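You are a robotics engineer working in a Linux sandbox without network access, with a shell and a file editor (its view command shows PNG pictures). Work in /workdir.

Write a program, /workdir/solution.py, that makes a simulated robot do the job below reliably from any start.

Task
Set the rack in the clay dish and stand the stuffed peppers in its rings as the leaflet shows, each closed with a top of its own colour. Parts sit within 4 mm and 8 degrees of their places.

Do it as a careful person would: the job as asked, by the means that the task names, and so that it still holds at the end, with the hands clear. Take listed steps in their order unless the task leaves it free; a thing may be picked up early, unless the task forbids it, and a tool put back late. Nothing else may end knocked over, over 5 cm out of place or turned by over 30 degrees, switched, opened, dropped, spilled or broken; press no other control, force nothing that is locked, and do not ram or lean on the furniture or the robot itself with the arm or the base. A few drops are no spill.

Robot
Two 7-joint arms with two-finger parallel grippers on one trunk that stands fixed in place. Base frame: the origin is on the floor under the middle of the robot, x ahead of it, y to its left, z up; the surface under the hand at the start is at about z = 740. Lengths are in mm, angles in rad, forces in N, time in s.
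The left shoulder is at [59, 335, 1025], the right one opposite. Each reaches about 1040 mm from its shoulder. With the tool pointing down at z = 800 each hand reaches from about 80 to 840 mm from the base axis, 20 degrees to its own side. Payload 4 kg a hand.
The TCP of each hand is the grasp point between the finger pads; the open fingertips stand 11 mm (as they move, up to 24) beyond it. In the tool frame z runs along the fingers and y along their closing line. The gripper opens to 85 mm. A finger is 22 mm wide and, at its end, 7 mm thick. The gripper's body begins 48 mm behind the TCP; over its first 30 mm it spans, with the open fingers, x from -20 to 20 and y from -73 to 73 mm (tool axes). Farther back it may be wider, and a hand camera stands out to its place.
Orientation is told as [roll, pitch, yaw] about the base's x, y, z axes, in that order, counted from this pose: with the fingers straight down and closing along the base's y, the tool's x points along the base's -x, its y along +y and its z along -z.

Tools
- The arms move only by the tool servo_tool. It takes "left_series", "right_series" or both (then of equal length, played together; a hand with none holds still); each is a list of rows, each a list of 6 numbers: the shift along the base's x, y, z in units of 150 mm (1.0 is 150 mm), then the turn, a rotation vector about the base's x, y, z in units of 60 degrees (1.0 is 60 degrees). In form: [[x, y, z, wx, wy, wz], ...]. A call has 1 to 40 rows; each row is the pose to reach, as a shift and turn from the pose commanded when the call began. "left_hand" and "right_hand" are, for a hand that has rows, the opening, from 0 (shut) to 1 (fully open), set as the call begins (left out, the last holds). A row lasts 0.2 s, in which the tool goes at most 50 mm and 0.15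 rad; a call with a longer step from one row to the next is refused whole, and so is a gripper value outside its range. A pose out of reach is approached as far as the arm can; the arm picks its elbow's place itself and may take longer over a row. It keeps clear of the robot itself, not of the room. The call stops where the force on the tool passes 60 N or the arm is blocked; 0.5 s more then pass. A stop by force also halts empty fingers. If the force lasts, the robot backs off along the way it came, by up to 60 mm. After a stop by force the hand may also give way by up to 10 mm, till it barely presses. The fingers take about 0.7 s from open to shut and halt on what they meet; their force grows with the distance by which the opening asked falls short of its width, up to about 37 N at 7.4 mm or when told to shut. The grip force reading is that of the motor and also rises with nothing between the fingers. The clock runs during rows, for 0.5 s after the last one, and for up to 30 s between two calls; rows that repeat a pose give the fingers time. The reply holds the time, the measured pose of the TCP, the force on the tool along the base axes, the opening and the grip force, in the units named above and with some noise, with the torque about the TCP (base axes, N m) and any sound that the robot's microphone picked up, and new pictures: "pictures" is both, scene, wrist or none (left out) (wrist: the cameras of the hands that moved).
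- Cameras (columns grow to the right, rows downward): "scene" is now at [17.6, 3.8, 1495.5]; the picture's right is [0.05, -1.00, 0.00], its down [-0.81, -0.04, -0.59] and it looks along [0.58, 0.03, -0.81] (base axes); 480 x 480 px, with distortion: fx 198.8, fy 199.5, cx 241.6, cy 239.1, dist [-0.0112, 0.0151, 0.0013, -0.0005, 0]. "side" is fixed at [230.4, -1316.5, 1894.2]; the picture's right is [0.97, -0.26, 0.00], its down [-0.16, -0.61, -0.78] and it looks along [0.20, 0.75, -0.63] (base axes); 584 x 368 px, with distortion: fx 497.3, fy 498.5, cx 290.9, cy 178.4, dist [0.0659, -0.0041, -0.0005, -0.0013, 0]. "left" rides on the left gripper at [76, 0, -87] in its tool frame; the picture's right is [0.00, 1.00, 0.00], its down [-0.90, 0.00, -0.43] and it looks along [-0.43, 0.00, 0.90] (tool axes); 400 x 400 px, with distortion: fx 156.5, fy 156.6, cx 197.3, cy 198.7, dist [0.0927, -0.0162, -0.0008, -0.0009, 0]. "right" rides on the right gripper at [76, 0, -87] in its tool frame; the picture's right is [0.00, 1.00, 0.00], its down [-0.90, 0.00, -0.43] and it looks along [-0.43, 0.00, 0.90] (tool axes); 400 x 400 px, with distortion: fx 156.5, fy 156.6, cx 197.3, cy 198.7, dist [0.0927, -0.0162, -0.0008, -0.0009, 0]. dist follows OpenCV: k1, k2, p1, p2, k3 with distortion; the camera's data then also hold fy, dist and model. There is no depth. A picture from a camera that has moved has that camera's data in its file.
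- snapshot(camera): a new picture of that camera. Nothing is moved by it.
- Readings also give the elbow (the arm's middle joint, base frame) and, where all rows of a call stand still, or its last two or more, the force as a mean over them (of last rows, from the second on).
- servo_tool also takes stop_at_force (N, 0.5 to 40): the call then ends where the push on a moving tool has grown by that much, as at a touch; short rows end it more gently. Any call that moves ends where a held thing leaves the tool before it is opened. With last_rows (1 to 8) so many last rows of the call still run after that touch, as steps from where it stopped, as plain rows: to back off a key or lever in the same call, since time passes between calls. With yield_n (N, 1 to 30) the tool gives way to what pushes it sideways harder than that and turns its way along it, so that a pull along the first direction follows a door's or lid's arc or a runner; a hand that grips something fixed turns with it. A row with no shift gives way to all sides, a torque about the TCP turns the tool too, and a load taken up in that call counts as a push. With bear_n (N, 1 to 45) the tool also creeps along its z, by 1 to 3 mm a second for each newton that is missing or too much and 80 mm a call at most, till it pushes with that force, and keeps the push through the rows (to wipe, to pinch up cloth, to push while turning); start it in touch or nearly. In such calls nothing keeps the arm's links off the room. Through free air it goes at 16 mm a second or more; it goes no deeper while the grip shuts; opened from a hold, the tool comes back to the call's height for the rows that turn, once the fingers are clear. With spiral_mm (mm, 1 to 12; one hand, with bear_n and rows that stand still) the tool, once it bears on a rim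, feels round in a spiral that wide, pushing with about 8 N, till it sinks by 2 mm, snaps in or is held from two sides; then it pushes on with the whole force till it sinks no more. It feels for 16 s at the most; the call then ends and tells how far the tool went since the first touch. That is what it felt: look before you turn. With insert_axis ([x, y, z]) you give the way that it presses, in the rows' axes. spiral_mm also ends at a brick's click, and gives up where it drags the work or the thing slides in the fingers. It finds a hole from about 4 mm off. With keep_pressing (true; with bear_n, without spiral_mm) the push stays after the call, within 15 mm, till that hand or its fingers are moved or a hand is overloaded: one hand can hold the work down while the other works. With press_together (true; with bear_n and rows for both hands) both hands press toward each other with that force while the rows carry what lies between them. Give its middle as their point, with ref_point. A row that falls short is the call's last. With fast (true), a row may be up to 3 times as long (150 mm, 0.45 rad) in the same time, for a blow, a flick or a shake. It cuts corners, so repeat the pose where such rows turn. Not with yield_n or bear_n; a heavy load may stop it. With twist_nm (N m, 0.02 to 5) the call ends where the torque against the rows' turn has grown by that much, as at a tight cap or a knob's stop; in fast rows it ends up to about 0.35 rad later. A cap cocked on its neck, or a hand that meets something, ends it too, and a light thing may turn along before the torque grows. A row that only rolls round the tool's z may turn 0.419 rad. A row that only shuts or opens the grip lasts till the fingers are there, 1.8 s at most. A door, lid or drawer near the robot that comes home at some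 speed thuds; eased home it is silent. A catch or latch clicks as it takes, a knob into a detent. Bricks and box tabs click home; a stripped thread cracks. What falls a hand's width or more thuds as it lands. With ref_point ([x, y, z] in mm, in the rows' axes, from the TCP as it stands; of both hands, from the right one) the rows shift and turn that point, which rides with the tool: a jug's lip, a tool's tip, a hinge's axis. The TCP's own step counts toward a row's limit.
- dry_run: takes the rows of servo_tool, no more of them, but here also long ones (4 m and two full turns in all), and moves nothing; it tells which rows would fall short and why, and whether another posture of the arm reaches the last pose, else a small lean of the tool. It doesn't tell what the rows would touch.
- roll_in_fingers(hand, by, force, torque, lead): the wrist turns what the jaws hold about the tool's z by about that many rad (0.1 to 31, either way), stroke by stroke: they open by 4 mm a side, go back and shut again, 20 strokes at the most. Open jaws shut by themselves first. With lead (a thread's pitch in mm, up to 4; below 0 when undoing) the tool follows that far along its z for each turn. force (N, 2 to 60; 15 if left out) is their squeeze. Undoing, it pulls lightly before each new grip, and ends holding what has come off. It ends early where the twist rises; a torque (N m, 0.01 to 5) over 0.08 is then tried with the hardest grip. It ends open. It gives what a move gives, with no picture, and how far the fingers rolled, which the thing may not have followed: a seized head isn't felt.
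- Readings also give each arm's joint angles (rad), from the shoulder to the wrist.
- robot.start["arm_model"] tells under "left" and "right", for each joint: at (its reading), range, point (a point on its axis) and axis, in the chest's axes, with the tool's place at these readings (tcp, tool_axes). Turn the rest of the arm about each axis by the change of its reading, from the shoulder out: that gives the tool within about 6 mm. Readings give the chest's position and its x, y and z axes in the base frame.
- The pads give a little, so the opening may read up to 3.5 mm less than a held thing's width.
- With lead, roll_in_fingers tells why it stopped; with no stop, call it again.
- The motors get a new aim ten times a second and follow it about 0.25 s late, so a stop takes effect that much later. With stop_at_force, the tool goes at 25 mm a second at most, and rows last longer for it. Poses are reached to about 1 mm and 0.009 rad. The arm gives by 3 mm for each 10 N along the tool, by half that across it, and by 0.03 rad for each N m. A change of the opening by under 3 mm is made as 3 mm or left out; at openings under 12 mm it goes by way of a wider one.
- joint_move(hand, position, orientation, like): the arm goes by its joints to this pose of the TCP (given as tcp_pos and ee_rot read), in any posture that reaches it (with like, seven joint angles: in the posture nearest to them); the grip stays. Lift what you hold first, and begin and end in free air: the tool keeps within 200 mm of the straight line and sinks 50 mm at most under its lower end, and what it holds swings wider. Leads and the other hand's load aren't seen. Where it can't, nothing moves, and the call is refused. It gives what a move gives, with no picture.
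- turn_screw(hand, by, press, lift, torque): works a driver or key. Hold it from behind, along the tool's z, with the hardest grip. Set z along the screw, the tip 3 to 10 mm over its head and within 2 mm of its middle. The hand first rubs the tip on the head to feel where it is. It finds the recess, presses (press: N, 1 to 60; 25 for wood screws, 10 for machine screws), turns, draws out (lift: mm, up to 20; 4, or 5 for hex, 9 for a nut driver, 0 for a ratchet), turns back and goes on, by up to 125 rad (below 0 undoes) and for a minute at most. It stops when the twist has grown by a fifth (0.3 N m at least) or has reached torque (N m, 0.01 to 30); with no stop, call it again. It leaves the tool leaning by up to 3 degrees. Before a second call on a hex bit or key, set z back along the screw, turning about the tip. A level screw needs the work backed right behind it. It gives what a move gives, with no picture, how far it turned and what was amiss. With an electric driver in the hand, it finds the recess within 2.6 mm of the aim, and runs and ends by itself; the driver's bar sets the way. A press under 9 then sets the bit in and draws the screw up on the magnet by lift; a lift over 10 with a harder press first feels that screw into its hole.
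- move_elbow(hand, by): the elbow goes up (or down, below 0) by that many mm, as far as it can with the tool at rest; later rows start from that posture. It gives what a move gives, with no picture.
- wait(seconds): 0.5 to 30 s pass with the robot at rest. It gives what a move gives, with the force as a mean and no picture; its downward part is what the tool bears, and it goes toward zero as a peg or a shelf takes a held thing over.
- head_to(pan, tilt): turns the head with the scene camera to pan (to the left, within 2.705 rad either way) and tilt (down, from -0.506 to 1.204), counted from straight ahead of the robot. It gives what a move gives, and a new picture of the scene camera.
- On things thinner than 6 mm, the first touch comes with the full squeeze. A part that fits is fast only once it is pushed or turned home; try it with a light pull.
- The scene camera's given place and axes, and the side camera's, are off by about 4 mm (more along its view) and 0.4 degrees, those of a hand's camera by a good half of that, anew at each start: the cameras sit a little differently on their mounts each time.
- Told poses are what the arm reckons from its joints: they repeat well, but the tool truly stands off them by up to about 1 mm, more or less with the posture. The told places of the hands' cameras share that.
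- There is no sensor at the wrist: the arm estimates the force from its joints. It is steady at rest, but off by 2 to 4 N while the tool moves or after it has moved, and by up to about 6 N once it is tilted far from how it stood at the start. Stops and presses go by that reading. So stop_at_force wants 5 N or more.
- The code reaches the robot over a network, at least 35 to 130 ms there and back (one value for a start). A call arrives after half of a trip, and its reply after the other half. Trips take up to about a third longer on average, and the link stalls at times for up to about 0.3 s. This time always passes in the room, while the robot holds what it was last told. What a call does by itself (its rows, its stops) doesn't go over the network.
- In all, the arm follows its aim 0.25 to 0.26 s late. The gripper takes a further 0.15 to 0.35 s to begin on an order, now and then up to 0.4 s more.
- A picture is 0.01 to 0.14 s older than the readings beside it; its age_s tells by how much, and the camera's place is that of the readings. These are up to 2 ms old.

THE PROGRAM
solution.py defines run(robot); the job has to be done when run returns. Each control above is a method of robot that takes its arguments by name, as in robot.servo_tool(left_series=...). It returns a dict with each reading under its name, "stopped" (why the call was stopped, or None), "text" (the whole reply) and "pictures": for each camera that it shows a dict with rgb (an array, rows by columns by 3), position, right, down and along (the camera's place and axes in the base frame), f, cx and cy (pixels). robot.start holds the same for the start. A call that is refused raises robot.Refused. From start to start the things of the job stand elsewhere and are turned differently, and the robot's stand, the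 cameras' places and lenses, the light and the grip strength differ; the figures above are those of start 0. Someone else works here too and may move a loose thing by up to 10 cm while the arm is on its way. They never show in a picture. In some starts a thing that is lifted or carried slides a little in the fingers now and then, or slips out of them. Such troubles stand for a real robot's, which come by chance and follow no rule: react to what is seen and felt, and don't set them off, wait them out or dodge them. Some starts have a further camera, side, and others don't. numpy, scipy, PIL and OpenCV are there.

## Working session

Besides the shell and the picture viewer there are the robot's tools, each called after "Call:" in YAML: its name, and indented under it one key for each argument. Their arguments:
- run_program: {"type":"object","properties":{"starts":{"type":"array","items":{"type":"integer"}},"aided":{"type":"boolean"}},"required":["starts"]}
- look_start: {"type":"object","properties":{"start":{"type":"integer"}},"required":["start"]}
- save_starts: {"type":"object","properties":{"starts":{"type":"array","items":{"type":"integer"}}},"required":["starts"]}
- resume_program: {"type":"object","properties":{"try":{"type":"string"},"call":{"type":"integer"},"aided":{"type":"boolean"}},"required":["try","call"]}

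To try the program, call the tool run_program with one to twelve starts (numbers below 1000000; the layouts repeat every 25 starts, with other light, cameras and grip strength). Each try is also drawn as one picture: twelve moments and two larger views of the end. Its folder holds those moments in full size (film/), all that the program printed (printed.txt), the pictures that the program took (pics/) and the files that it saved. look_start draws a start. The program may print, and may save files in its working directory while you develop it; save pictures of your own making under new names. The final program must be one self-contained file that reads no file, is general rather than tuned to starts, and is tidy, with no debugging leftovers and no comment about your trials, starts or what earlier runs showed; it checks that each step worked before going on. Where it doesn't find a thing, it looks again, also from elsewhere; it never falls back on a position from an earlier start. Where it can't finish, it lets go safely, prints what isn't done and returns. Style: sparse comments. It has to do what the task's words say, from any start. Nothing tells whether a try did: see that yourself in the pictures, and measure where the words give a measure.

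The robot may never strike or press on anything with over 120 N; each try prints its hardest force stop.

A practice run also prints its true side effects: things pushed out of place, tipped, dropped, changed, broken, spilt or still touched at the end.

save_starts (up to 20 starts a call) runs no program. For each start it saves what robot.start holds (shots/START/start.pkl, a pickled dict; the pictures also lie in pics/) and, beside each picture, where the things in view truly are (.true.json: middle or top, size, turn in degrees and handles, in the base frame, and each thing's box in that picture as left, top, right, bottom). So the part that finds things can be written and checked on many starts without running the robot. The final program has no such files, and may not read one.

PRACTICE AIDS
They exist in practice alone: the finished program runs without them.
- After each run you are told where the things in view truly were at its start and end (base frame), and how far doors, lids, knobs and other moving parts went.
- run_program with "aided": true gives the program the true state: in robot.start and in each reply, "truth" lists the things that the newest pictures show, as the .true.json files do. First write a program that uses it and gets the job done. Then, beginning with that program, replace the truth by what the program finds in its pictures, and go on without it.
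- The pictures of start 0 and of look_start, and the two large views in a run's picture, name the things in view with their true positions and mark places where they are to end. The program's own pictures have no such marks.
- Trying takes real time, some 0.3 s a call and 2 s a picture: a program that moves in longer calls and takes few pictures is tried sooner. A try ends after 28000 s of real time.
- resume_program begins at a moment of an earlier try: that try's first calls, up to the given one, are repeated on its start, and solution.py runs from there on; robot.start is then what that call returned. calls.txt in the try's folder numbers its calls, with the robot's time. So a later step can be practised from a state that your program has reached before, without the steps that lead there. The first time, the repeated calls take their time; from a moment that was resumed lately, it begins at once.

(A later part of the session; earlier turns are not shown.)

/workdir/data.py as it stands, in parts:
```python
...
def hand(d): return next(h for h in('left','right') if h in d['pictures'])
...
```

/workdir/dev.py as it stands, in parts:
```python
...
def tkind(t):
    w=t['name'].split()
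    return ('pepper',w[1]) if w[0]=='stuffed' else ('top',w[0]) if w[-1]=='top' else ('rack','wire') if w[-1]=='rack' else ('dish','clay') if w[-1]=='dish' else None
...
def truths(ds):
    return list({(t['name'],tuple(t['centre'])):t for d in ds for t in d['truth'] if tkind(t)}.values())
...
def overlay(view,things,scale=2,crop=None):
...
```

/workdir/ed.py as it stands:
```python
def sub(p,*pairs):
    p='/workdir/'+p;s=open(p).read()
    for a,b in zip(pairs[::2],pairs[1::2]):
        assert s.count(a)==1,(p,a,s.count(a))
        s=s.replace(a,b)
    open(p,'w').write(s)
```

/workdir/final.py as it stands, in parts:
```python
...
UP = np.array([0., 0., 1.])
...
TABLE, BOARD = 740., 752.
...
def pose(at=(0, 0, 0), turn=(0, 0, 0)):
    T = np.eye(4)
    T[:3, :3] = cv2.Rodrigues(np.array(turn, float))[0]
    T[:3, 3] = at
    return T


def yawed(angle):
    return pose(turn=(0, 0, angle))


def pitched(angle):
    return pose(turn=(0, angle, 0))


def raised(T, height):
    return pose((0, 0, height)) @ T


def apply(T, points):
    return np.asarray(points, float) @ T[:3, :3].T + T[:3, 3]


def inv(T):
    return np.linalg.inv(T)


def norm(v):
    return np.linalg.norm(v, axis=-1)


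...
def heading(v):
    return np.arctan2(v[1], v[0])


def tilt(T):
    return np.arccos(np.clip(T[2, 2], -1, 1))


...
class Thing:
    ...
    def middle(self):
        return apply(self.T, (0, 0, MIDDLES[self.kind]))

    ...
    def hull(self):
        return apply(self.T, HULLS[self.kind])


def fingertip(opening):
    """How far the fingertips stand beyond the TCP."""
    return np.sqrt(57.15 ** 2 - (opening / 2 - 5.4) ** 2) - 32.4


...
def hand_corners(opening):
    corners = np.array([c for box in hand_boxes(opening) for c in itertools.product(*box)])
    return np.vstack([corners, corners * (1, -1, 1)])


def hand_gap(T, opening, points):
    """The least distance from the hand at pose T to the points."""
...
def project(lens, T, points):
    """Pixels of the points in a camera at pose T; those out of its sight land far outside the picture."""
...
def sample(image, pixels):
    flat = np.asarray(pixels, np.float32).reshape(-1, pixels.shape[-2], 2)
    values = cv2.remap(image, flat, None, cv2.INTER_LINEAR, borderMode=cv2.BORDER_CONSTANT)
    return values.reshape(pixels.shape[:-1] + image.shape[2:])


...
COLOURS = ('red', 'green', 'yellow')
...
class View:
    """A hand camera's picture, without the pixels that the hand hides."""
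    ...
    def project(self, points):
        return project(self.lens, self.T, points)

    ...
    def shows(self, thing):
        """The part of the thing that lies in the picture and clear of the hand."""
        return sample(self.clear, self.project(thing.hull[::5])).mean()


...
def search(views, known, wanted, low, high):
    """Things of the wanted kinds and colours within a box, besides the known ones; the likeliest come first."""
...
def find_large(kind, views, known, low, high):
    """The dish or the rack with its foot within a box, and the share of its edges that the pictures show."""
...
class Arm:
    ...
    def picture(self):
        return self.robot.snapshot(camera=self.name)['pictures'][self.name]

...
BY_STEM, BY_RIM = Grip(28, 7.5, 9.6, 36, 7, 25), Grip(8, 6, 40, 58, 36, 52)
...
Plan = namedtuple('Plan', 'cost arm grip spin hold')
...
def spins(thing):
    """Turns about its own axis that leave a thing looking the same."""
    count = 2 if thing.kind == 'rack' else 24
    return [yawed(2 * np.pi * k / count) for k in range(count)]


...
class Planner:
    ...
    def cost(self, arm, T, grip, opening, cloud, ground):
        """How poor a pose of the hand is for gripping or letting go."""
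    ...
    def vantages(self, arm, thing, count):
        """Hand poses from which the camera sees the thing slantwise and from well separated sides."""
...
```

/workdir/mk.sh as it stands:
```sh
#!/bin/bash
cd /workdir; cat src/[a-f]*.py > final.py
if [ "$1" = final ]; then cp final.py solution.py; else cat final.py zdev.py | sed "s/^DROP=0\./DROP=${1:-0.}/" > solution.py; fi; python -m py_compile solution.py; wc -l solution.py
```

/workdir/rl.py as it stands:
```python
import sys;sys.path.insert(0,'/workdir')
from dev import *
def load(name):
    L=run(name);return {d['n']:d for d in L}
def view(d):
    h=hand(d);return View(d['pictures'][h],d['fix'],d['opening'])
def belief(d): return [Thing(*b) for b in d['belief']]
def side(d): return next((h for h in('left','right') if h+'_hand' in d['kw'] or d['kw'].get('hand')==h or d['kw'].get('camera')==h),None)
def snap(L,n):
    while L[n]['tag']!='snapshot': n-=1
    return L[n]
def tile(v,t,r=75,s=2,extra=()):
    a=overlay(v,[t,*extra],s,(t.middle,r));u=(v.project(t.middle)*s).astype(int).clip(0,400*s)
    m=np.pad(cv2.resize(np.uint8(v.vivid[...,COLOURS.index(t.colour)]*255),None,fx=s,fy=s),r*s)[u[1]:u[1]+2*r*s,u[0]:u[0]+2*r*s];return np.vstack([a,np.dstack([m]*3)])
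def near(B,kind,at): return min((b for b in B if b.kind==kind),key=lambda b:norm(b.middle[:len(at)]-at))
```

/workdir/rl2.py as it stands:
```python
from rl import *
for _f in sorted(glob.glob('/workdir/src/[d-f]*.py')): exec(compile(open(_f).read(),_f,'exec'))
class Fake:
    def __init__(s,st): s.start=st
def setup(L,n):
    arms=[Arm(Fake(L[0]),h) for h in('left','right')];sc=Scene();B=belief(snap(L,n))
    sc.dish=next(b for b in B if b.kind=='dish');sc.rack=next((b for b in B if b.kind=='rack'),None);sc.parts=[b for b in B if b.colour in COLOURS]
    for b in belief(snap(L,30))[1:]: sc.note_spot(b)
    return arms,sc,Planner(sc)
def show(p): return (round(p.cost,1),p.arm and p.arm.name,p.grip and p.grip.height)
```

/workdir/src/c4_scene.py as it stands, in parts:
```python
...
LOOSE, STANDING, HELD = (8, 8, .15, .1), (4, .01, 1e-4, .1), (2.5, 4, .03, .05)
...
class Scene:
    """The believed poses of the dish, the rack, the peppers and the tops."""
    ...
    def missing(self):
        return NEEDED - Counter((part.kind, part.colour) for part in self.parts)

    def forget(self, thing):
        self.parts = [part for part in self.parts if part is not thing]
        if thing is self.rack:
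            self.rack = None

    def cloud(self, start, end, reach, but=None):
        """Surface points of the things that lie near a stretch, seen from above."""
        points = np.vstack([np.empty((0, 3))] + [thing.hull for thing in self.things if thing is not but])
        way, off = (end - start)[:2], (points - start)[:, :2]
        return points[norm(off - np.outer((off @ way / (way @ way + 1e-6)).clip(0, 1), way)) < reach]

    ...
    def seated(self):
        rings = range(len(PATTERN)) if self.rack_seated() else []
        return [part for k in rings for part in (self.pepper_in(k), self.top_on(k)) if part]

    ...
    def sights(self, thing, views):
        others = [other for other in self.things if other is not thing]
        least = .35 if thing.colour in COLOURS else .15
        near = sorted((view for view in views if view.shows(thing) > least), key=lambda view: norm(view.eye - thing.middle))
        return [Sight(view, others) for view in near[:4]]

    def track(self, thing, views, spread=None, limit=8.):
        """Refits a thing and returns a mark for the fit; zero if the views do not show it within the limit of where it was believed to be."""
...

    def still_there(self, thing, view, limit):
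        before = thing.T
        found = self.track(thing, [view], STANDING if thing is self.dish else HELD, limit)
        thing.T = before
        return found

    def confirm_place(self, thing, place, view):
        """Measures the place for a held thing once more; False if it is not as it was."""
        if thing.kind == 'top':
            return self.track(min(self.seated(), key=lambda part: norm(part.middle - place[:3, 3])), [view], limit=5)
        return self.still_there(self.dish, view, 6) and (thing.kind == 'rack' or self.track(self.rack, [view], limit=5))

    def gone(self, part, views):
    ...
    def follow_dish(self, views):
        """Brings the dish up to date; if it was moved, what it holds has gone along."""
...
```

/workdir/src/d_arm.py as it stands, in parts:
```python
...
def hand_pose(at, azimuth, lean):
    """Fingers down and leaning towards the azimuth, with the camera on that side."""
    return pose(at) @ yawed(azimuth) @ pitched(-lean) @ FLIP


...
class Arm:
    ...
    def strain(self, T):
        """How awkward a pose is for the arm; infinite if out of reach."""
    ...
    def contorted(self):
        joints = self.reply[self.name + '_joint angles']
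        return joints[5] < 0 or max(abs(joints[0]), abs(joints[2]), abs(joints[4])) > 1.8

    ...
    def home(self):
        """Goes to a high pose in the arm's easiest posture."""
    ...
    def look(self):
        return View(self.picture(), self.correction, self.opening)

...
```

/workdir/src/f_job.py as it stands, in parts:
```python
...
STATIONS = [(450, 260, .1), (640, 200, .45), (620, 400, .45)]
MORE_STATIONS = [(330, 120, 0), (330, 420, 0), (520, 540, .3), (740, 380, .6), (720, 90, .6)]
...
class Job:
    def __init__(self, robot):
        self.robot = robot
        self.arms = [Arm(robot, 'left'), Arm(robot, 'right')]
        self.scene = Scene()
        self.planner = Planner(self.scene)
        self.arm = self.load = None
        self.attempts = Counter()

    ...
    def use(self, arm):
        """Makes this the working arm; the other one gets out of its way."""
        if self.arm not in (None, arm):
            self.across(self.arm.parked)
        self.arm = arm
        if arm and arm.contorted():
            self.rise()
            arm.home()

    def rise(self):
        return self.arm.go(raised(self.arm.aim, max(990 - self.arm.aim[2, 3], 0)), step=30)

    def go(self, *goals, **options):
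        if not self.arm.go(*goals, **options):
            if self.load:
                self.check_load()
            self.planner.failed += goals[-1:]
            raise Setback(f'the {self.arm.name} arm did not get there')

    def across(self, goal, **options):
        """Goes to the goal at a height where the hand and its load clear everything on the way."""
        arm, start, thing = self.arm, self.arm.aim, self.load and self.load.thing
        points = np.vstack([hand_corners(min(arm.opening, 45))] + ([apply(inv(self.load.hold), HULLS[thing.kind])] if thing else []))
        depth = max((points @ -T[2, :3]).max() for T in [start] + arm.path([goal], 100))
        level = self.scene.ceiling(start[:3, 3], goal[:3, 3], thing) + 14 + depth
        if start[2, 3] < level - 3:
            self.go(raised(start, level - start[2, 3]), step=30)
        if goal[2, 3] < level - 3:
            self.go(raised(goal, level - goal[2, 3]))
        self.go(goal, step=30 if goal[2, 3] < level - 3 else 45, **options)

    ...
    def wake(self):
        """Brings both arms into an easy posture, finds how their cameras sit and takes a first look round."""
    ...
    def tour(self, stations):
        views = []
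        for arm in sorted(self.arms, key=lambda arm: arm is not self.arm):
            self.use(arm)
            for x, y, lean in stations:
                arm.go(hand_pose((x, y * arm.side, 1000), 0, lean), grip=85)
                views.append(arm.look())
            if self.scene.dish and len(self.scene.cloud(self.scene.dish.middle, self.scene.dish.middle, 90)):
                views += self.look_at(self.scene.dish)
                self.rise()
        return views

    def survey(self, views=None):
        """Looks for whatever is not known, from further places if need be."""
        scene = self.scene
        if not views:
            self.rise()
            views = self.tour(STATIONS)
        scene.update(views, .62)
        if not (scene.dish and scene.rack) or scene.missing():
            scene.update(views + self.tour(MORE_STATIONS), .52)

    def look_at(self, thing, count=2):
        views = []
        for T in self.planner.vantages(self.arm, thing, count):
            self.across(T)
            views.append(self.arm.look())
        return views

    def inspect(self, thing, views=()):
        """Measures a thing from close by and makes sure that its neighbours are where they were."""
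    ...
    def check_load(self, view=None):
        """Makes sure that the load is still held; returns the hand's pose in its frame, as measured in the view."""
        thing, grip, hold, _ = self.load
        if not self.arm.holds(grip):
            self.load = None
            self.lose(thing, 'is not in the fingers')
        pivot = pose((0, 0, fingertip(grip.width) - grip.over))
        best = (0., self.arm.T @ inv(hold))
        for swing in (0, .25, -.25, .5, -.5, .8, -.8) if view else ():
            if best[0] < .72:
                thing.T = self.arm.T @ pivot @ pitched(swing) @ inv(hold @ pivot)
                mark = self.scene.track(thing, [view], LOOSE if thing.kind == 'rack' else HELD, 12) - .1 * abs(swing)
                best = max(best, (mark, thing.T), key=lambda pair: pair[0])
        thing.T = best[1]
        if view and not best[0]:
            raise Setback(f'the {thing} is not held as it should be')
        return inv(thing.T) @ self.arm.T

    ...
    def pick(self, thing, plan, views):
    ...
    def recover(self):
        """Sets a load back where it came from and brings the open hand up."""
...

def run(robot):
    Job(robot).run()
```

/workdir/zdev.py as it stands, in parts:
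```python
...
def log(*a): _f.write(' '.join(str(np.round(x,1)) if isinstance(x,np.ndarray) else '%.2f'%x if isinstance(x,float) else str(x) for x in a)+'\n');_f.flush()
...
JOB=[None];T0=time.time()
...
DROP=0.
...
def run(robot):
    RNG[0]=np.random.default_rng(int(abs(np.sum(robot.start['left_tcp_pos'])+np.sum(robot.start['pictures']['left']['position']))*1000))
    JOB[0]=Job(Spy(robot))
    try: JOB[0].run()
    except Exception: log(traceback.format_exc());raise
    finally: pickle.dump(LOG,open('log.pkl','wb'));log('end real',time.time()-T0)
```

View /workdir/pics/b.png

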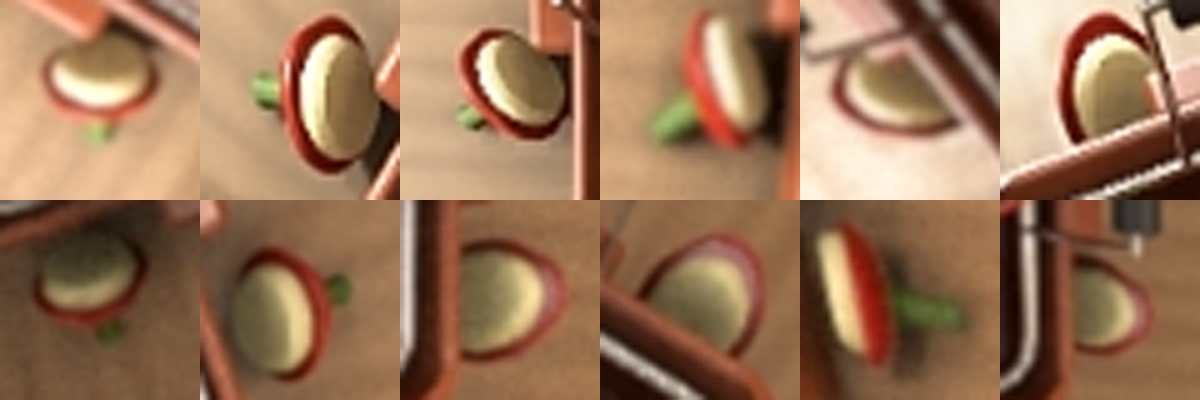

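```bash
cd /workdir && python - <<'E'
from rl2 import *
for r in sorted(glob.glob('runs/01[2-9]*')):
    try: L=pickle.load(open(r+'/log.pkl','rb'))
    except Exception: continue
    seen={}
    for i,d in enumerate(L):
        for t in d.get('truth',[]) if d.get('pictures') else []:
            if tkind(t) and t['tilt']>35 and t['centre'][2]<800: seen.setdefault((t['name'],tuple(np.round(np.array(t['centre'])/4).astype(int)*4),t['tilt']//3*3),[]).append(d.get('n',i))
    for k,v in seen.items():
        if len(v)>3: print(r[5:],k[0],[int(x) for x in k[1]],k[2],v[0],v[-1],len(v))
E
```

```text
012_start1 green pepper top [504, 512, 764] 39 0 22 23
012_start1 green pepper top [504, 512, 760] 39 23 110 88
012_start10 stuffed red pepper [584, -80, 792] 93 37 56 20
012_start10 stuffed red pepper [584, -80, 784] 96 57 128 72
012_start10 stuffed green pepper [464, -112, 764] 81 68 142 75
012_start10 stuffed red pepper [584, -80, 788] 96 129 146 18
012_start10 stuffed green pepper [464, -112, 760] 81 143 146 4
012_start2 green pepper top [504, 472, 764] 39 0 19 20
012_start2 green pepper top [504, 472, 760] 39 20 100 81
012_start3 yellow pepper top [504, 452, 764] 42 0 113 114
012_start5 stuffed green pepper [700, -432, 760] 81 0 97 98
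012_start5 stuffed red pepper [744, -360, 776] 81 35 97 63
012_start7 red pepper top [532, -352, 764] 45 0 113 114
012_start8 green pepper top [508, 520, 764] 45 0 43 44
012_start8 green pepper top [504, 520, 764] 45 44 100 57
012_start8 green pepper top [816, -252, 764] 48 96 100 5
014_start2 green pepper top [504, 472, 764] 39 0 57 22
014_start2 green pepper top [504, 472, 760] 39 60 945 251
014_start2 stuffed green pepper [728, -80, 776] 81 193 945 215
014_start2 stuffed red pepper [672, -132, 776] 81 689 945 74
014_start3 yellow pepper top [504, 452, 764] 42 0 237 71
014_start5 stuffed green pepper [700, -432, 760] 81 0 413 133
014_start5 stuffed green pepper [732, -204, 776] 81 423 459 14
014_start7 red pepper top [532, -352, 764] 45 0 252 106
016_start2 green pepper top [504, 472, 764] 39 0 59 23
016_start2 green pepper top [504, 472, 760] 39 62 452 103
016_start7 red pepper top [532, -352, 764] 45 0 341 102
017_start1 green pepper top [504, 512, 764] 39 0 91 36
017_start1 green pepper top [504, 512, 760] 39 98 482 101
017_start8 green pepper top [508, 520, 764] 45 0 139 46
017_start8 green pepper top [504, 520, 764] 45 146 456 80
018_start25 stuffed green pepper [504, 128, 768] 96 157 415 82
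018_start25 stuffed green pepper [496, 40, 768] 99 270 332 21
018_start25 stuffed green pepper [732, 368, 776] 81 507 530 7
018_start30 stuffed green pepper [700, -432, 760] 81 0 256 81
018_start30 stuffed green pepper [628, -456, 764] 81 266 301 14
018_start30 stuffed green pepper [636, -268, 776] 81 312 348 14
019_start27 green pepper top [504, 472, 764] 39 0 81 33
019_start27 green pepper top [504, 472, 760] 39 84 1534 493
019_start27 red pepper top [584, -72, 764] 120 553 1534 348
019_start28 yellow pepper top [504, 452, 764] 42 0 318 95
019_start28 stuffed red pepper [628, -100, 776] 81 121 155 14
019_start32 red pepper top [532, -352, 764] 45 0 390 117
019_start32 red pepper top [604, 224, 764] 120 447 837 138
019_start34 stuffed green pepper [632, -108, 776] 81 294 327 14
019_start34 stuffed green pepper [688, -80, 776] 81 339 374 14
019_start34 stuffed green pepper [648, -96, 776] 81 384 405 7
019_start36 stuffed green pepper [472, 132, 764] 81 226 400 58
019_start36 stuffed green pepper [780, -56, 776] 81 320 355 14
019_start36 stuffed green pepper [644, -116, 776] 81 365 515 45
019_start36 stuffed green pepper [472, 136, 764] 81 416 453 14
```

```bash
cd /workdir && cat > rl3.py <<'E'
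from rl2 import *
def first_views(L):
    S=[L[n] for n in sorted(L) if L[n]['tag']=='snapshot'];F={}
    for d in S[6:]+S[:0]:
        F.setdefault(hand(d),d['fix'])
        if len(F)==2: break
    return [View(L[0]['pictures'][h],F[h],85) for h in('right','left')]+[View(d['pictures'][hand(d)],F[hand(d)],85) for d in S[:6]],truths([L[0]]+S[:6])
def report(sc,T,lim=8):
    bad=[]
    for p in sc.parts:
        e,dt,t=cmp(p,T)
        if norm(e)>lim or abs(dt)>25: bad.append(f'{p} at {np.round(p.middle)} tilt {np.degrees(tilt(p.T)):.0f} e {norm(e):.0f} dt {dt:.0f}')
    return bad,dict(sc.missing())
E
python - <<'E'
from rl3 import *
L=load('019_start27')
V,T=first_views(L)
sc=Scene();sc.follow_dish(V)
s,sc.rack=find_large('rack', V, [], (400, -450, TABLE), (950, 650, BOARD + 30))
for m,p in search(V,sc.things,set(sc.missing()),(300, -680, TABLE + 8), (980, 720, BOARD+45)):
    e,dt,t=cmp(p,T);print(round(m,2),p,np.round(p.middle),round(np.degrees(tilt(p.T))),round(norm(e)),round(dt))
cv2.imwrite('pics/b.png',np.vstack([np.hstack([overlay(v,[],1) for v in V[i:i+4]]) for i in(0,4)]))
E
```

```text
0.92 green top [791. -79. 762.] 1 2 1
0.91 green top [511. 471. 755.] 40 2 -1
0.9 green pepper [ 474. -188.  748.] 167 239 167
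0.9 green top [ 503. -277.  752.] 13 1 1
0.89 red top [505. 348. 754.] 31 2 1
0.87 yellow top [556. 266. 762.] 4 1 4
0.83 yellow pepper [ 643. -209.  783.] 3 2 3
0.82 red top [ 597. -380.  750.] 1 1 1
0.8 green pepper [ 725. -124.  784.] 2 1 2
0.79 green pepper [ 831. -216.  784.] 1 1 1
0.77 red pepper [653. -94. 785.] 2 3 2
0.76 green pepper [ 685. -329.  783.] 1 1 1
0.74 green pepper [ 705. -239.  782.] 2 2 2
0.69 red pepper [ 770. -332.  783.] 3 1 3
0.6 yellow top [920. 181. 779.] 121 367 121
0.55 red top [916. 221. 789.] 120 430 90
0.51 red top [914. 162. 791.] 70 457 40
```

View /workdir/pics/b.png

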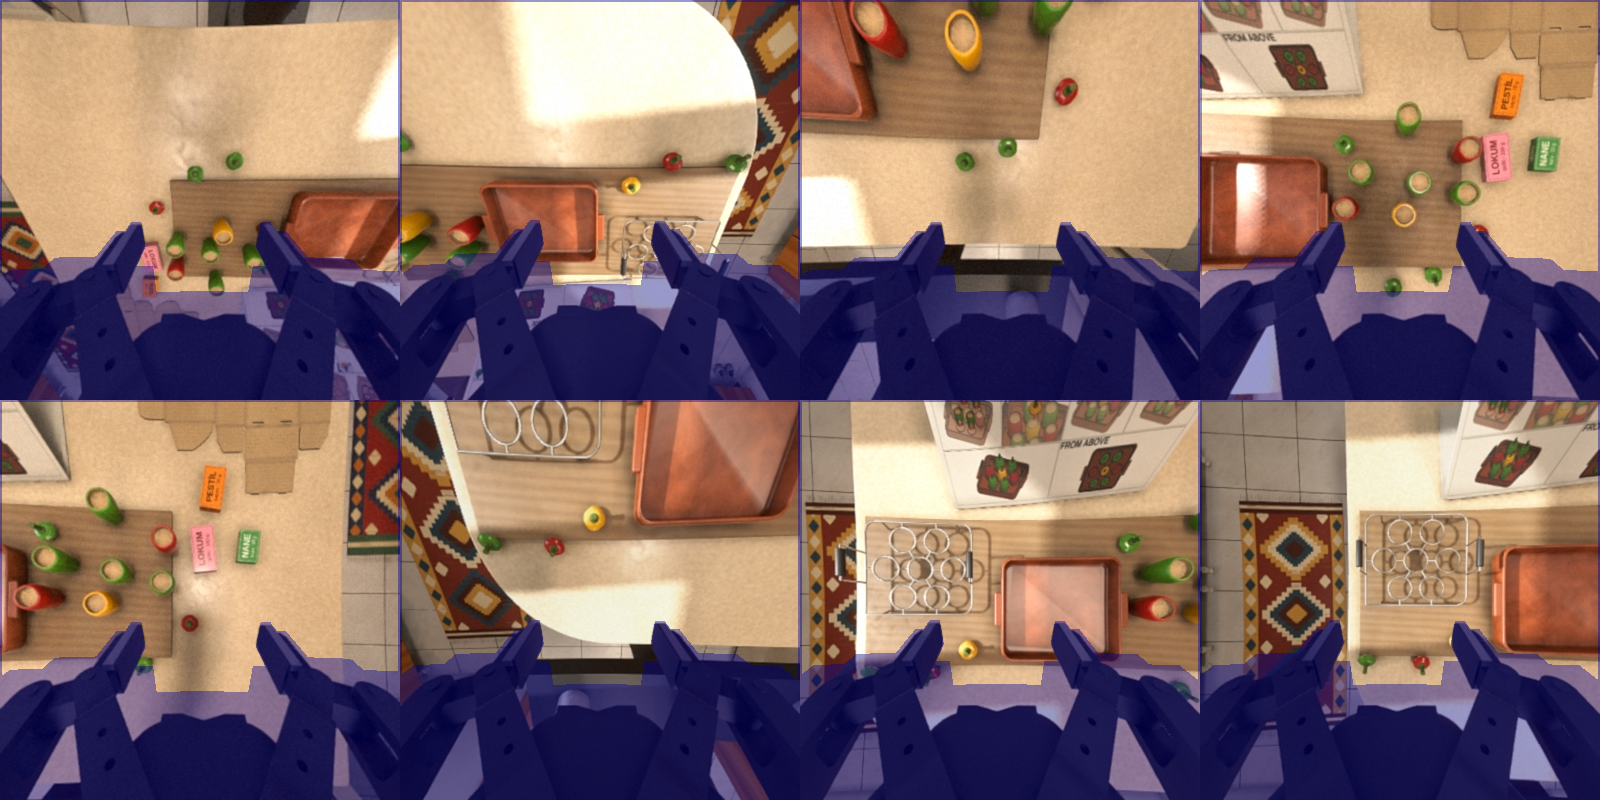

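```bash
cd /workdir && python - <<'E'
from ed import sub
sub('src/d_arm.py',"return joints[5] < 0 or max(","return min(joints[1], joints[5]) < 0 or max(")
sub('src/f_job.py',
'''        self.arm = arm
        if arm and arm.contorted():
            self.rise()
            arm.home()
''','''        self.arm = arm

    def relax(self):
        self.rise()
        self.arm.home()
''',
'''        arm, start, thing = self.arm, self.arm.aim, self.load and self.load.thing
''','''        if not self.load and self.arm.contorted():
            self.relax()
        arm, start, thing = self.arm, self.arm.aim, self.load and self.load.thing
''',
'''            for x, y, lean in stations:
                arm.go(hand_pose((x, y * arm.side, 1000), 0, lean), grip=85)
                views.append(arm.look())
''','''            views += [self.look_from(hand_pose((x, y * arm.side, 1000), 0, lean), grip=85) for x, y, lean in stations]
''',
'''                views += self.look_at(self.scene.dish)
                self.rise()
''','''                views += self.look_at(self.scene.dish)
''',
'''        if not views:
            self.rise()
            views = self.tour(STATIONS)
''','''        views = views or self.tour(STATIONS)
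''',
'''    def look_at(self, thing, count=2):
        views = []
        for T in self.planner.vantages(self.arm, thing, count):
            self.across(T)
            views.append(self.arm.look())
        return views
''','''    def look_from(self, T, **options):
        """A view from this pose, or from as near to it as the hand gets."""
        try:
            self.across(T, **options)
        except Setback:
            view = self.arm.look()
            self.relax()
            return view
        return self.arm.look()

    def look_at(self, thing, count=2):
        return [self.look_from(T) for T in self.planner.vantages(self.arm, thing, count)]
''')
sub('zdev.py','''    try: JOB[0].run()
''','''    try:
        if FLIP_N: flip(JOB[0])
        if FLIP_N>=0: JOB[0].run()
''','def run(robot):','''FLIP_N=0
def flip(j):
    j.wake();sc=j.scene;rng=RNG[0];tops=[p for p in sc.parts if p.kind=='top' and 530<p.middle[0]<830 or p.kind=='top' and p.middle[0]<480]
    tops=sorted(tops,key=lambda p:(p.colour=='green')+rng.random()*1.2)[:abs(FLIP_N)];done=[]
    for th in tops:
        try:
            j.use(j.arms[int(th.middle[1]<0)]);views=j.inspect(th);best=(np.inf,);cloud=sc.cloud(th.middle,th.middle,200,th)
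            for lean,sg in((.8,1),(-.7,-1)):
                hold=hand_pose(28*UP,0,lean)@pose((0,0,7.5-fingertip(9.6)))
                for sp in spins(th):
                    out=pose((th.middle[0],min(th.middle[1],430),th.middle[2]+35))@yawed(heading((th.T@sp)[:3,0]))@pitched(sg*1.85)@pose((0,0,-10))@hold
                    c=j.planner.cost(j.arm,th.T@sp@hold,BY_STEM,36,cloud,th.hull[:,2].min())+j.arm.strain(out)+j.arm.strain(raised(out,80))+6*rng.random()+1e3*(hand_gap(out,40,cloud)<8)
                    if c<best[0]: best=(c,sp,hold,out)
            log('flip',th,float(best[0]))
            if best[0]>200: continue
            j.pick(th,Plan(0,j.arm,BY_STEM,best[1],best[2]),views);j.across(best[3]);j.load=None;j.arm.go(grip=50,rest=6);j.rise();sc.forget(th);done.append(th)
        except Setback: j.recover()
    if FLIP_N>0: j.use(None);j.__init__(j.robot);j.robot.start={**j.robot.start,**j.robot.wait(seconds=1),'pictures':{h:j.robot.r.snapshot(camera=h)['pictures'][h] for h in('left','right')}};j.arms=[Arm(j.robot,h) for h in('left','right')];return
    log('### TOUR',j.robot.n);j.tour(STATIONS);log('### MORE',j.robot.n);j.tour(MORE_STATIONS)
    TT={tuple(np.round(np.array(t['centre'])/10)):t for d in LOG[-40:] if d['tag']=='snapshot' for t in d.get('truth',[]) if t['name'].endswith('top') and t['tilt']>60}
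    for t in TT.values():
        th=Thing('top','red',pose(np.array(t['centre'])-10*UP));j.use(j.arms[int(th.middle[1]<0)]);log('### CLOSE',j.robot.n,t);j.look_at(th,3)
def run(robot):''')
sub('mk.sh','''sed "s/^DROP=0\\./DROP=${1:-0.}/"''','''sed "s/^DROP=0\\./DROP=${1:-0.}/;s/^FLIP_N=0/FLIP_N=${2:-0}/"''')
E
./mk.sh 0. -5
```

```text
1518 solution.py
```

Call:
run_program:
  starts: [50,53]
  aided: true

```text
start 50: the program ran to its end; ended at 249 s after 140 calls; force stops 0; side effects: none; picture: runs/020_start50/film.png
truly, at the start (base frame, mm): clay dish middle [650.0, 75.0, 772.0], turned -90.0 degrees; pepper rack middle [733.0, 363.0, 790.0], turned -90.0 degrees; stuffed yellow pepper middle [643.0, -210.0, 782.0], turned -90.0 degrees; yellow pepper top middle [487.0, 380.0, 757.0], turned 39.0 degrees; stuffed red pepper middle [643.0, -125.0, 782.0], turned -53.0 degrees; red pepper top middle [556.0, -391.0, 757.0], turned -173.0 degrees; stuffed red pepper middle [809.0, -326.0, 782.0], turned -112.0 degrees; red pepper top middle [475.0, 190.0, 757.0], turned 27.0 degrees; stuffed green pepper middle [725.0, -125.0, 782.0], turned 21.0 degrees; green pepper top middle [486.0, 106.0, 757.0], turned 126.0 degrees; stuffed green pepper middle [643.0, -295.0, 782.0], turned 58.0 degrees; green pepper top middle [521.0, -223.0, 769.0], turned -163.0 degrees; stuffed green pepper middle [725.0, -210.0, 782.0], turned 95.0 degrees; green pepper top middle [571.0, 284.0, 769.0], turned -55.0 degrees; stuffed green pepper middle [727.0, -315.0, 782.0], turned -114.0 degrees; green pepper top middle [805.0, -101.0, 769.0], turned 118.0 degrees
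truly, at the end (base frame, mm): clay dish middle [650.0, 75.0, 772.0], turned -90.0 degrees; pepper rack middle [733.0, 363.0, 790.0], turned -90.0 degrees; stuffed yellow pepper middle [643.0, -210.0, 782.0], turned -90.0 degrees; yellow pepper top middle [487.0, 380.0, 757.0], turned 39.0 degrees; stuffed red pepper middle [643.0, -125.0, 782.0], turned -53.0 degrees; red pepper top middle [553.0, -365.0, 757.0], turned -163.0 degrees; stuffed red pepper middle [809.0, -326.0, 782.0], turned -112.0 degrees; red pepper top middle [477.0, 214.0, 757.0], turned 24.0 degrees; stuffed green pepper middle [725.0, -125.0, 782.0], turned 21.0 degrees; green pepper top middle [486.0, 106.0, 757.0], turned 126.0 degrees; stuffed green pepper middle [643.0, -295.0, 782.0], turned 58.0 degrees; green pepper top middle [521.0, -223.0, 769.0], turned -163.0 degrees; stuffed green pepper middle [725.0, -210.0, 782.0], turned 95.0 degrees; green pepper top middle [575.0, 302.0, 765.0], turned 36.0 degrees; stuffed green pepper middle [727.0, -315.0, 782.0], turned -114.0 degrees; green pepper top middle [805.0, -101.0, 769.0], turned 118.0 degrees

start 53: the program ran to its end; ended at 236 s after 131 calls; force stops 0; side effects: none; picture: runs/020_start53/film.png
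truly, at the start (base frame, mm): clay dish middle [650.0, 75.0, 772.0], turned -90.0 degrees; pepper rack middle [733.0, 363.0, 790.0], turned -90.0 degrees; stuffed yellow pepper middle [645.0, -109.0, 782.0], turned 75.0 degrees; yellow pepper top middle [506.0, 452.0, 763.0], turned -26.0 degrees; stuffed red pepper middle [838.0, -305.0, 782.0], turned -97.0 degrees; red pepper top middle [539.0, -311.0, 769.0], turned 169.0 degrees; stuffed red pepper middle [725.0, -295.0, 782.0], turned -16.0 degrees; red pepper top middle [487.0, 257.0, 757.0], turned -33.0 degrees; stuffed green pepper middle [725.0, -125.0, 782.0], turned 21.0 degrees; green pepper top middle [630.0, -390.0, 757.0], turned 12.0 degrees; stuffed green pepper middle [643.0, -295.0, 782.0], turned 58.0 degrees; green pepper top middle [475.0, 56.0, 757.0], turned 90.0 degrees; stuffed green pepper middle [725.0, -210.0, 782.0], turned 95.0 degrees; green pepper top middle [535.0, 356.0, 769.0], turned 142.0 degrees; stuffed green pepper middle [809.0, -168.0, 782.0], turned -144.0 degrees; green pepper top middle [816.0, -93.0, 769.0], turned 107.0 degrees
truly, at the end (base frame, mm): clay dish middle [650.0, 75.0, 772.0], turned -90.0 degrees; pepper rack middle [733.0, 363.0, 790.0], turned -90.0 degrees; stuffed yellow pepper middle [645.0, -109.0, 782.0], turned 75.0 degrees; yellow pepper top middle [506.0, 452.0, 763.0], turned -26.0 degrees; stuffed red pepper middle [838.0, -305.0, 782.0], turned -97.0 degrees; red pepper top middle [534.0, -282.0, 769.0], turned 174.0 degrees; stuffed red pepper middle [725.0, -295.0, 782.0], turned -16.0 degrees; red pepper top middle [487.0, 257.0, 757.0], turned -33.0 degrees; stuffed green pepper middle [725.0, -125.0, 782.0], turned 21.0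 degrees; green pepper top middle [630.0, -390.0, 757.0], turned 12.0 degrees; stuffed green pepper middle [643.0, -295.0, 782.0], turned 58.0 degrees; green pepper top middle [475.0, 56.0, 757.0], turned 90.0 degrees; stuffed green pepper middle [725.0, -210.0, 782.0], turned 95.0 degrees; green pepper top middle [534.0, 357.0, 769.0], turned 142.0 degrees; stuffed green pepper middle [809.0, -168.0, 782.0], turned -144.0 degrees; green pepper top middle [816.0, -93.0, 769.0], turned 107.0 degrees
```

```bash
cd /workdir && grep -hE "flip|!!!|NOT THERE|###" runs/020_start5*/log.txt | cut -c1-170; python - <<'E'
from ed import sub
sub('zdev.py',"th.middle[2]+35))@yawed(heading((th.T@sp)[:3,0]))@pitched(sg*1.85)","th.middle[2]+30))@yawed(heading((th.T@sp)[:3,0]))@pitched(sg*2.25)",
"((.8,1),(-.7,-1))","((.85,1),(1.,1),(-.8,-1),(-.95,-1))",
"c=j.planner.cost(j.arm,th.T@sp@hold,BY_STEM,36,cloud,th.hull[:,2].min())+","out=raised(out,max(BOARD+8-apply(out,hand_corners(40))[:,2].min(),0));c=j.planner.cost(j.arm,th.T@sp@hold,BY_STEM,36,cloud,th.hull[:,2].min())+",
"log('flip',th,float(best[0]))","log('flip',th,float(best[0]),best[-1][:3,3] if best[1:] else '')")
E
./mk.sh 0. -7
```

```text
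flip red top 3.60
flip red top 3.86
flip green top inf
flip green top 4.48
### TOUR 92
### MORE 105
### CLOSE 130 {'name': 'green pepper top', 'centre': [575.0, 302.0, 765.0], 'size': [42.0, 42.0, 35.0], 'yaw': 36.0, 'tilt': 120, 'foot_top_z': [730.0, 800.0]}
flip red top 3.40
flip green top 2.67
[57] !!! SETBACK the green top is not held as it should be
flip green top 9.98
[76] !!! SETBACK the green top has moved
flip green top 1003.31
flip green top inf
### TOUR 94
### MORE 108
1518 solution.py
```

```bash
cd /workdir && awk -F'[][]' '($2>=50 && $2<=57)||($2>=72 && $2<=76)' runs/020_start53/log.txt | cut -c1-150; python - <<'E'
from rl2 import *
L=load('020_start53');T=[]
for n,at in((52,(630,-390)),(54,(630,-390)),(57,(630,-390)),(74,(535,356)),(76,(535,356))):
    d=snap(L,n);v=view(d);th=near(belief(d),'top',at);T.append(tile(v,th,60,2));print(d['n'],d['T'][:3,2])
cv2.imwrite('pics/b.png',np.hstack(T))
E
```

```text
[51] track 0.89 1 0.76 0.97 green top at [534. 357. 770.] tilt 1 err [-0.9  1.2  0.5] true tilt 0
[51] track 0.91 3 0.82 0.97 green top at [534. 357. 769.] tilt 0 err [-1.1  0.5  0.5] true tilt 0
[52] feel_to [ 0.1 -0.1  0.2] None [0.3, 0.0, 0.4] 36.40 0.10
[53] track 0.83 1 0.63 0.97 green top at [534. 357. 769.] tilt 0 err [-0.7  1.   0.3] true tilt 0
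[57] track FAIL 1 0.63 0.97 green top at [534. 357. 824.] tilt 0 err [-0.   0.5 -0.2] true tilt 0
[57] track FAIL 1 0.20 0.50 green top at [535. 359. 824.] tilt 14 err [0.7 3.1 0.1] true tilt 0
[57] track FAIL 1 0.20 0.50 green top at [533. 354. 824.] tilt 14 err [-0.8 -2.1  0.1] true tilt 0
[57] track FAIL 1 0.29 0.29 green top at [535. 362. 825.] tilt 29 err [1.5 5.5 1.1] true tilt 0
[57] track FAIL 1 0.29 0.29 green top at [532. 352. 825.] tilt 29 err [-1.5 -4.5  1.1] true tilt 0
[57] track FAIL 1 0.29 0.27 green top at [536. 364. 827.] tilt 46 err [2.2 8.  3.1] true tilt 0
[57] track FAIL 1 0.29 0.27 green top at [532. 349. 827.] tilt 46 err [-2.3 -7.   3.1] true tilt 0
[57] !!! SETBACK the green top is not held as it should be
[74] track 0.91 1 0.82 0.97 green top at [474.  57. 756.] tilt 0 err [-1.   0.5 -1. ] true tilt 0
[74] track 0.90 3 0.82 0.96 green top at [475.  57. 757.] tilt 0 err [-0.4  0.8  0.5] true tilt 0
[75] feel_to [-0.7  0.1 -0.5] None [0.1, -1.7, -0.3] 36.40 0.00
[76] track FAIL 1 0.00 0.00 green top at [475.  57. 757.] tilt 0 err [-0.4  0.8  0.5] true tilt 0
[76] !!! SETBACK the green top has moved
51 [ 0.21  0.69 -0.69]
53 [ 0.21  0.69 -0.69]
57 [ 0.21  0.69 -0.7 ]
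74 [-0.57 -0.29 -0.77]
76 [-0.58 -0.29 -0.76]
```

View /workdir/pics/b.png

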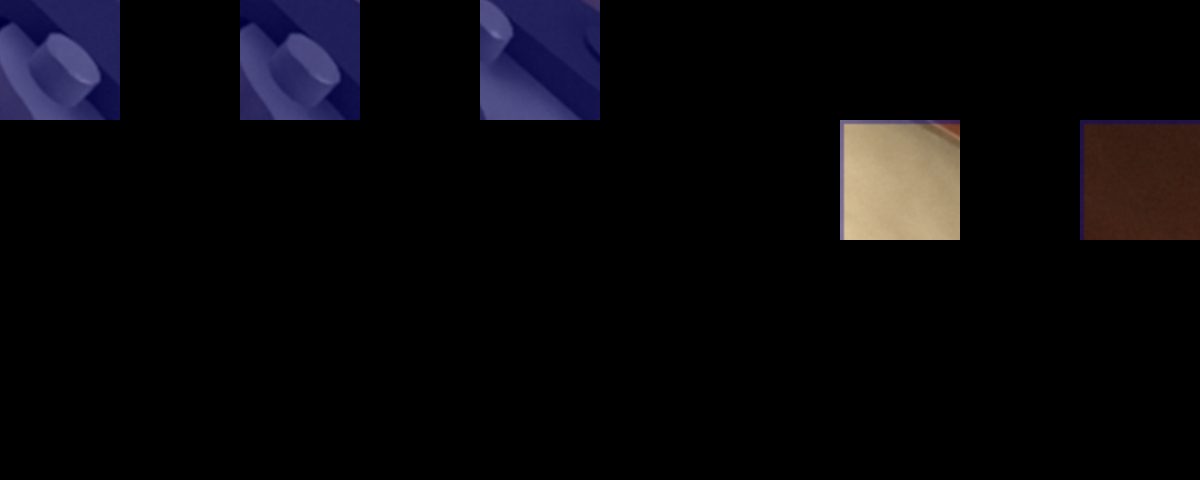

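```bash
cd /workdir && python - <<'E'
from rl2 import *
L=load('020_start53');T=[]
for n,at in((51,(535,356)),(53,(535,356)),(57,(535,356)),(74,(475,56)),(76,(475,56))):
    d=snap(L,n);v=view(d);th=near(belief(d),'top',at)
    if n==57: th.T=raised(th.T,55)
    T.append(tile(v,th,55,2)[:220]);print(d['n'],v.shows(th),np.round((inv(th.T)@d['T'])[:3,[0,2]].T,2).tolist())
cv2.imwrite('pics/b.png',np.hstack(T))
E
```

```text
51 1.0 [[0.69, -0.0, 0.72], [0.72, -0.0, -0.69]]
53 0.96875 [[0.69, -0.0, 0.72], [0.72, -0.0, -0.69]]
57 0.2841797 [[0.7, -0.0, 0.72], [0.72, -0.0, -0.7]]
74 1.0 [[0.77, 0.0, -0.64], [-0.64, -0.0, -0.77]]
76 1.0 [[0.76, 0.01, -0.64], [-0.64, -0.0, -0.76]]
```

View /workdir/pics/b.png

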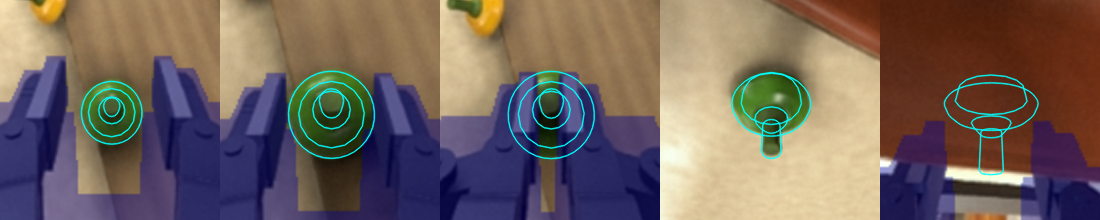

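```bash
cd /workdir && python - <<'E'
from ed import sub
sub('src/c4_scene.py',
'''    def still_there(self, thing, view, limit):
        before = thing.T
        found = self.track(thing, [view], STANDING if thing is self.dish else HELD, limit)
        thing.T = before
        return found
''','''    def hidden(self, thing, view):
        """True if the hand or other things hide too much of a thing for the view to tell anything about it."""
        points = thing.hull[::5]
        return all((sample(sight.depth, view.project(points)) > norm(points - view.eye) - 15).mean() < (.35 if thing.colour in COLOURS else .15)
                   for sight in self.sights(thing, [view]))

    def still_there(self, thing, view, limit):
        before = thing.T
        found = self.track(thing, [view], STANDING if thing is self.dish else HELD, limit)
        thing.T = before
        return found or self.hidden(thing, view)
''',
'''        if thing.kind == 'top':
            return self.track(min(self.seated(), key=lambda part: norm(part.middle - place[:3, 3])), [view], limit=5)
        return self.still_there(self.dish, view, 6) and (thing.kind == 'rack' or self.track(self.rack, [view], limit=5))
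''','''        if thing.kind != 'top' and not self.still_there(self.dish, view, 6):
            return False
        if thing.kind == 'rack':
            return True
        holder = self.rack if thing.kind == 'pepper' else min(self.seated(), key=lambda part: norm(part.middle - place[:3, 3]))
        return self.track(holder, [view], limit=5) or self.hidden(holder, view)
''')
sub('src/f_job.py',"        if view and not best[0]:\n","        if view and not (best[0] or self.scene.hidden(thing, view)):\n")
sub('zdev.py',"if p.kind=='top' and 530<p.middle[0]<830 or p.kind=='top' and p.middle[0]<480]","if p.kind=='top']",
"out=pose((th.middle[0],min(th.middle[1],430),th.middle[2]+30))","out=pose((th.middle[0]+(15 if th.middle[0]>500 else -15),min(th.middle[1],430),th.middle[2]+30))")
E
./mk.sh 0. -7; grep -B8 "place for the" runs/019_start36/log.txt | cut -c1-150
```

```text
1527 solution.py
[407] track 0.68 1 0.52 0.78 green pepper at [776. 178. 880.] tilt 0 err [ 1.8  0.7 -0.9] true tilt 2
[407] track 0.65 1 0.50 0.76 green pepper at [774. 176. 885.] tilt 14 err [-0.3 -1.1  3.7] true tilt 2
[407] track 0.66 1 0.43 0.82 green pepper at [778. 180. 886.] tilt 14 err [4.1 3.  4.6] true tilt 2
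[407] track 0.56 1 0.41 0.66 green pepper at [771. 173. 888.] tilt 28 err [-2.8 -4.   6.6] true tilt 2
[407] track FAIL 1 0.13 0.46 green pepper at [782. 181. 883.] tilt 29 err [7.7 4.2 1.9] true tilt 2
[407] track 0.49 1 0.29 0.63 green pepper at [768. 171. 889.] tilt 45 err [-6.5 -6.5  7.7] true tilt 2
[407] track FAIL 1 0.07 0.19 green pepper at [785. 183. 886.] tilt 46 err [11.  6.  5.] true tilt 2
[407] track FAIL 1 0.00 0.19 clay dish at [651. 173. 772.] tilt 0 err [ 1.1 -2.2 -0. ] true tilt 0
[407] !!! SETBACK the place for the green pepper is not as it was
```

Call:
run_program:
  starts: [75,78]
  aided: true

```text
start 75: the program ran to its end; ended at 372 s after 208 calls; force stops 0; side effects: none; picture: runs/021_start75/film.png
truly, at the start (base frame, mm): clay dish middle [650.0, 75.0, 772.0], turned -90.0 degrees; pepper rack middle [733.0, 363.0, 790.0], turned -90.0 degrees; stuffed yellow pepper middle [643.0, -210.0, 782.0], turned -90.0 degrees; yellow pepper top middle [487.0, 380.0, 757.0], turned 39.0 degrees; stuffed red pepper middle [643.0, -125.0, 782.0], turned -53.0 degrees; red pepper top middle [556.0, -391.0, 757.0], turned -173.0 degrees; stuffed red pepper middle [809.0, -326.0, 782.0], turned -112.0 degrees; red pepper top middle [475.0, 190.0, 757.0], turned 27.0 degrees; stuffed green pepper middle [725.0, -125.0, 782.0], turned 21.0 degrees; green pepper top middle [486.0, 106.0, 757.0], turned 126.0 degrees; stuffed green pepper middle [643.0, -295.0, 782.0], turned 58.0 degrees; green pepper top middle [521.0, -223.0, 769.0], turned -163.0 degrees; stuffed green pepper middle [725.0, -210.0, 782.0], turned 95.0 degrees; green pepper top middle [571.0, 284.0, 769.0], turned -55.0 degrees; stuffed green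 pepper middle [727.0, -315.0, 782.0], turned -114.0 degrees; green pepper top middle [805.0, -101.0, 769.0], turned 118.0 degrees
truly, at the end (base frame, mm): clay dish middle [650.0, 75.0, 772.0], turned -90.0 degrees; pepper rack middle [733.0, 363.0, 790.0], turned -90.0 degrees; stuffed yellow pepper middle [643.0, -210.0, 782.0], turned -90.0 degrees; yellow pepper top middle [464.0, 345.0, 757.0], turned 42.0 degrees; stuffed red pepper middle [643.0, -125.0, 782.0], turned -53.0 degrees; red pepper top middle [556.0, -391.0, 757.0], turned -173.0 degrees; stuffed red pepper middle [809.0, -326.0, 782.0], turned -112.0 degrees; red pepper top middle [453.0, 161.0, 757.0], turned 32.0 degrees; stuffed green pepper middle [725.0, -125.0, 782.0], turned 21.0 degrees; green pepper top middle [452.0, 74.0, 757.0], turned 128.0 degrees; stuffed green pepper middle [643.0, -295.0, 782.0], turned 58.0 degrees; green pepper top middle [544.0, -194.0, 769.0], turned -161.0 degrees; stuffed green pepper middle [725.0, -210.0, 782.0], turned 95.0 degrees; green pepper top middle [590.0, 254.0, 769.0], turned -51.0 degrees; stuffed green pepper middle [727.0, -315.0, 782.0], turned -114.0 degrees; green pepper top middle [805.0, -101.0, 769.0], turned 118.0 degrees

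start 78: the program ran to its end; ended at 411 s after 230 calls; force stops 0; side effects: none; picture: runs/021_start78/film.png
truly, at the start (base frame, mm): clay dish middle [650.0, 75.0, 772.0], turned -90.0 degrees; pepper rack middle [733.0, 363.0, 790.0], turned -90.0 degrees; stuffed yellow pepper middle [645.0, -109.0, 782.0], turned 75.0 degrees; yellow pepper top middle [506.0, 452.0, 763.0], turned -26.0 degrees; stuffed red pepper middle [838.0, -305.0, 782.0], turned -97.0 degrees; red pepper top middle [539.0, -311.0, 769.0], turned 169.0 degrees; stuffed red pepper middle [725.0, -295.0, 782.0], turned -16.0 degrees; red pepper top middle [487.0, 257.0, 757.0], turned -33.0 degrees; stuffed green pepper middle [725.0, -125.0, 782.0], turned 21.0 degrees; green pepper top middle [630.0, -390.0, 757.0], turned 12.0 degrees; stuffed green pepper middle [643.0, -295.0, 782.0], turned 58.0 degrees; green pepper top middle [475.0, 56.0, 757.0], turned 90.0 degrees; stuffed green pepper middle [725.0, -210.0, 782.0], turned 95.0 degrees; green pepper top middle [535.0, 356.0, 769.0], turned 142.0 degrees; stuffed green pepper middle [809.0, -168.0, 782.0], turned -144.0 degrees; green pepper top middle [816.0, -93.0, 769.0], turned 107.0 degrees
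truly, at the end (base frame, mm): clay dish middle [650.0, 75.0, 772.0], turned -90.0 degrees; pepper rack middle [733.0, 363.0, 790.0], turned -90.0 degrees; stuffed yellow pepper middle [645.0, -109.0, 782.0], turned 75.0 degrees; yellow pepper top middle [515.0, 443.0, 757.0], turned 102.0 degrees; stuffed red pepper middle [838.0, -305.0, 782.0], turned -97.0 degrees; red pepper top middle [555.0, -324.0, 765.0], turned 179.0 degrees; stuffed red pepper middle [725.0, -295.0, 782.0], turned -16.0 degrees; red pepper top middle [488.0, 299.0, 757.0], turned -53.0 degrees; stuffed green pepper middle [725.0, -125.0, 782.0], turned 21.0 degrees; green pepper top middle [630.0, -390.0, 757.0], turned 12.0 degrees; stuffed green pepper middle [643.0, -295.0, 782.0], turned 58.0 degrees; green pepper top middle [464.0, -20.0, 753.0], turned -73.0 degrees; stuffed green pepper middle [725.0, -210.0, 782.0], turned 95.0 degrees; green pepper top middle [542.0, 347.0, 765.0], turned 152.0 degrees; stuffed green pepper middle [809.0, -168.0, 782.0], turned -144.0 degrees; green pepper top middle [816.0, -93.0, 769.0], turned 107.0 degrees
```

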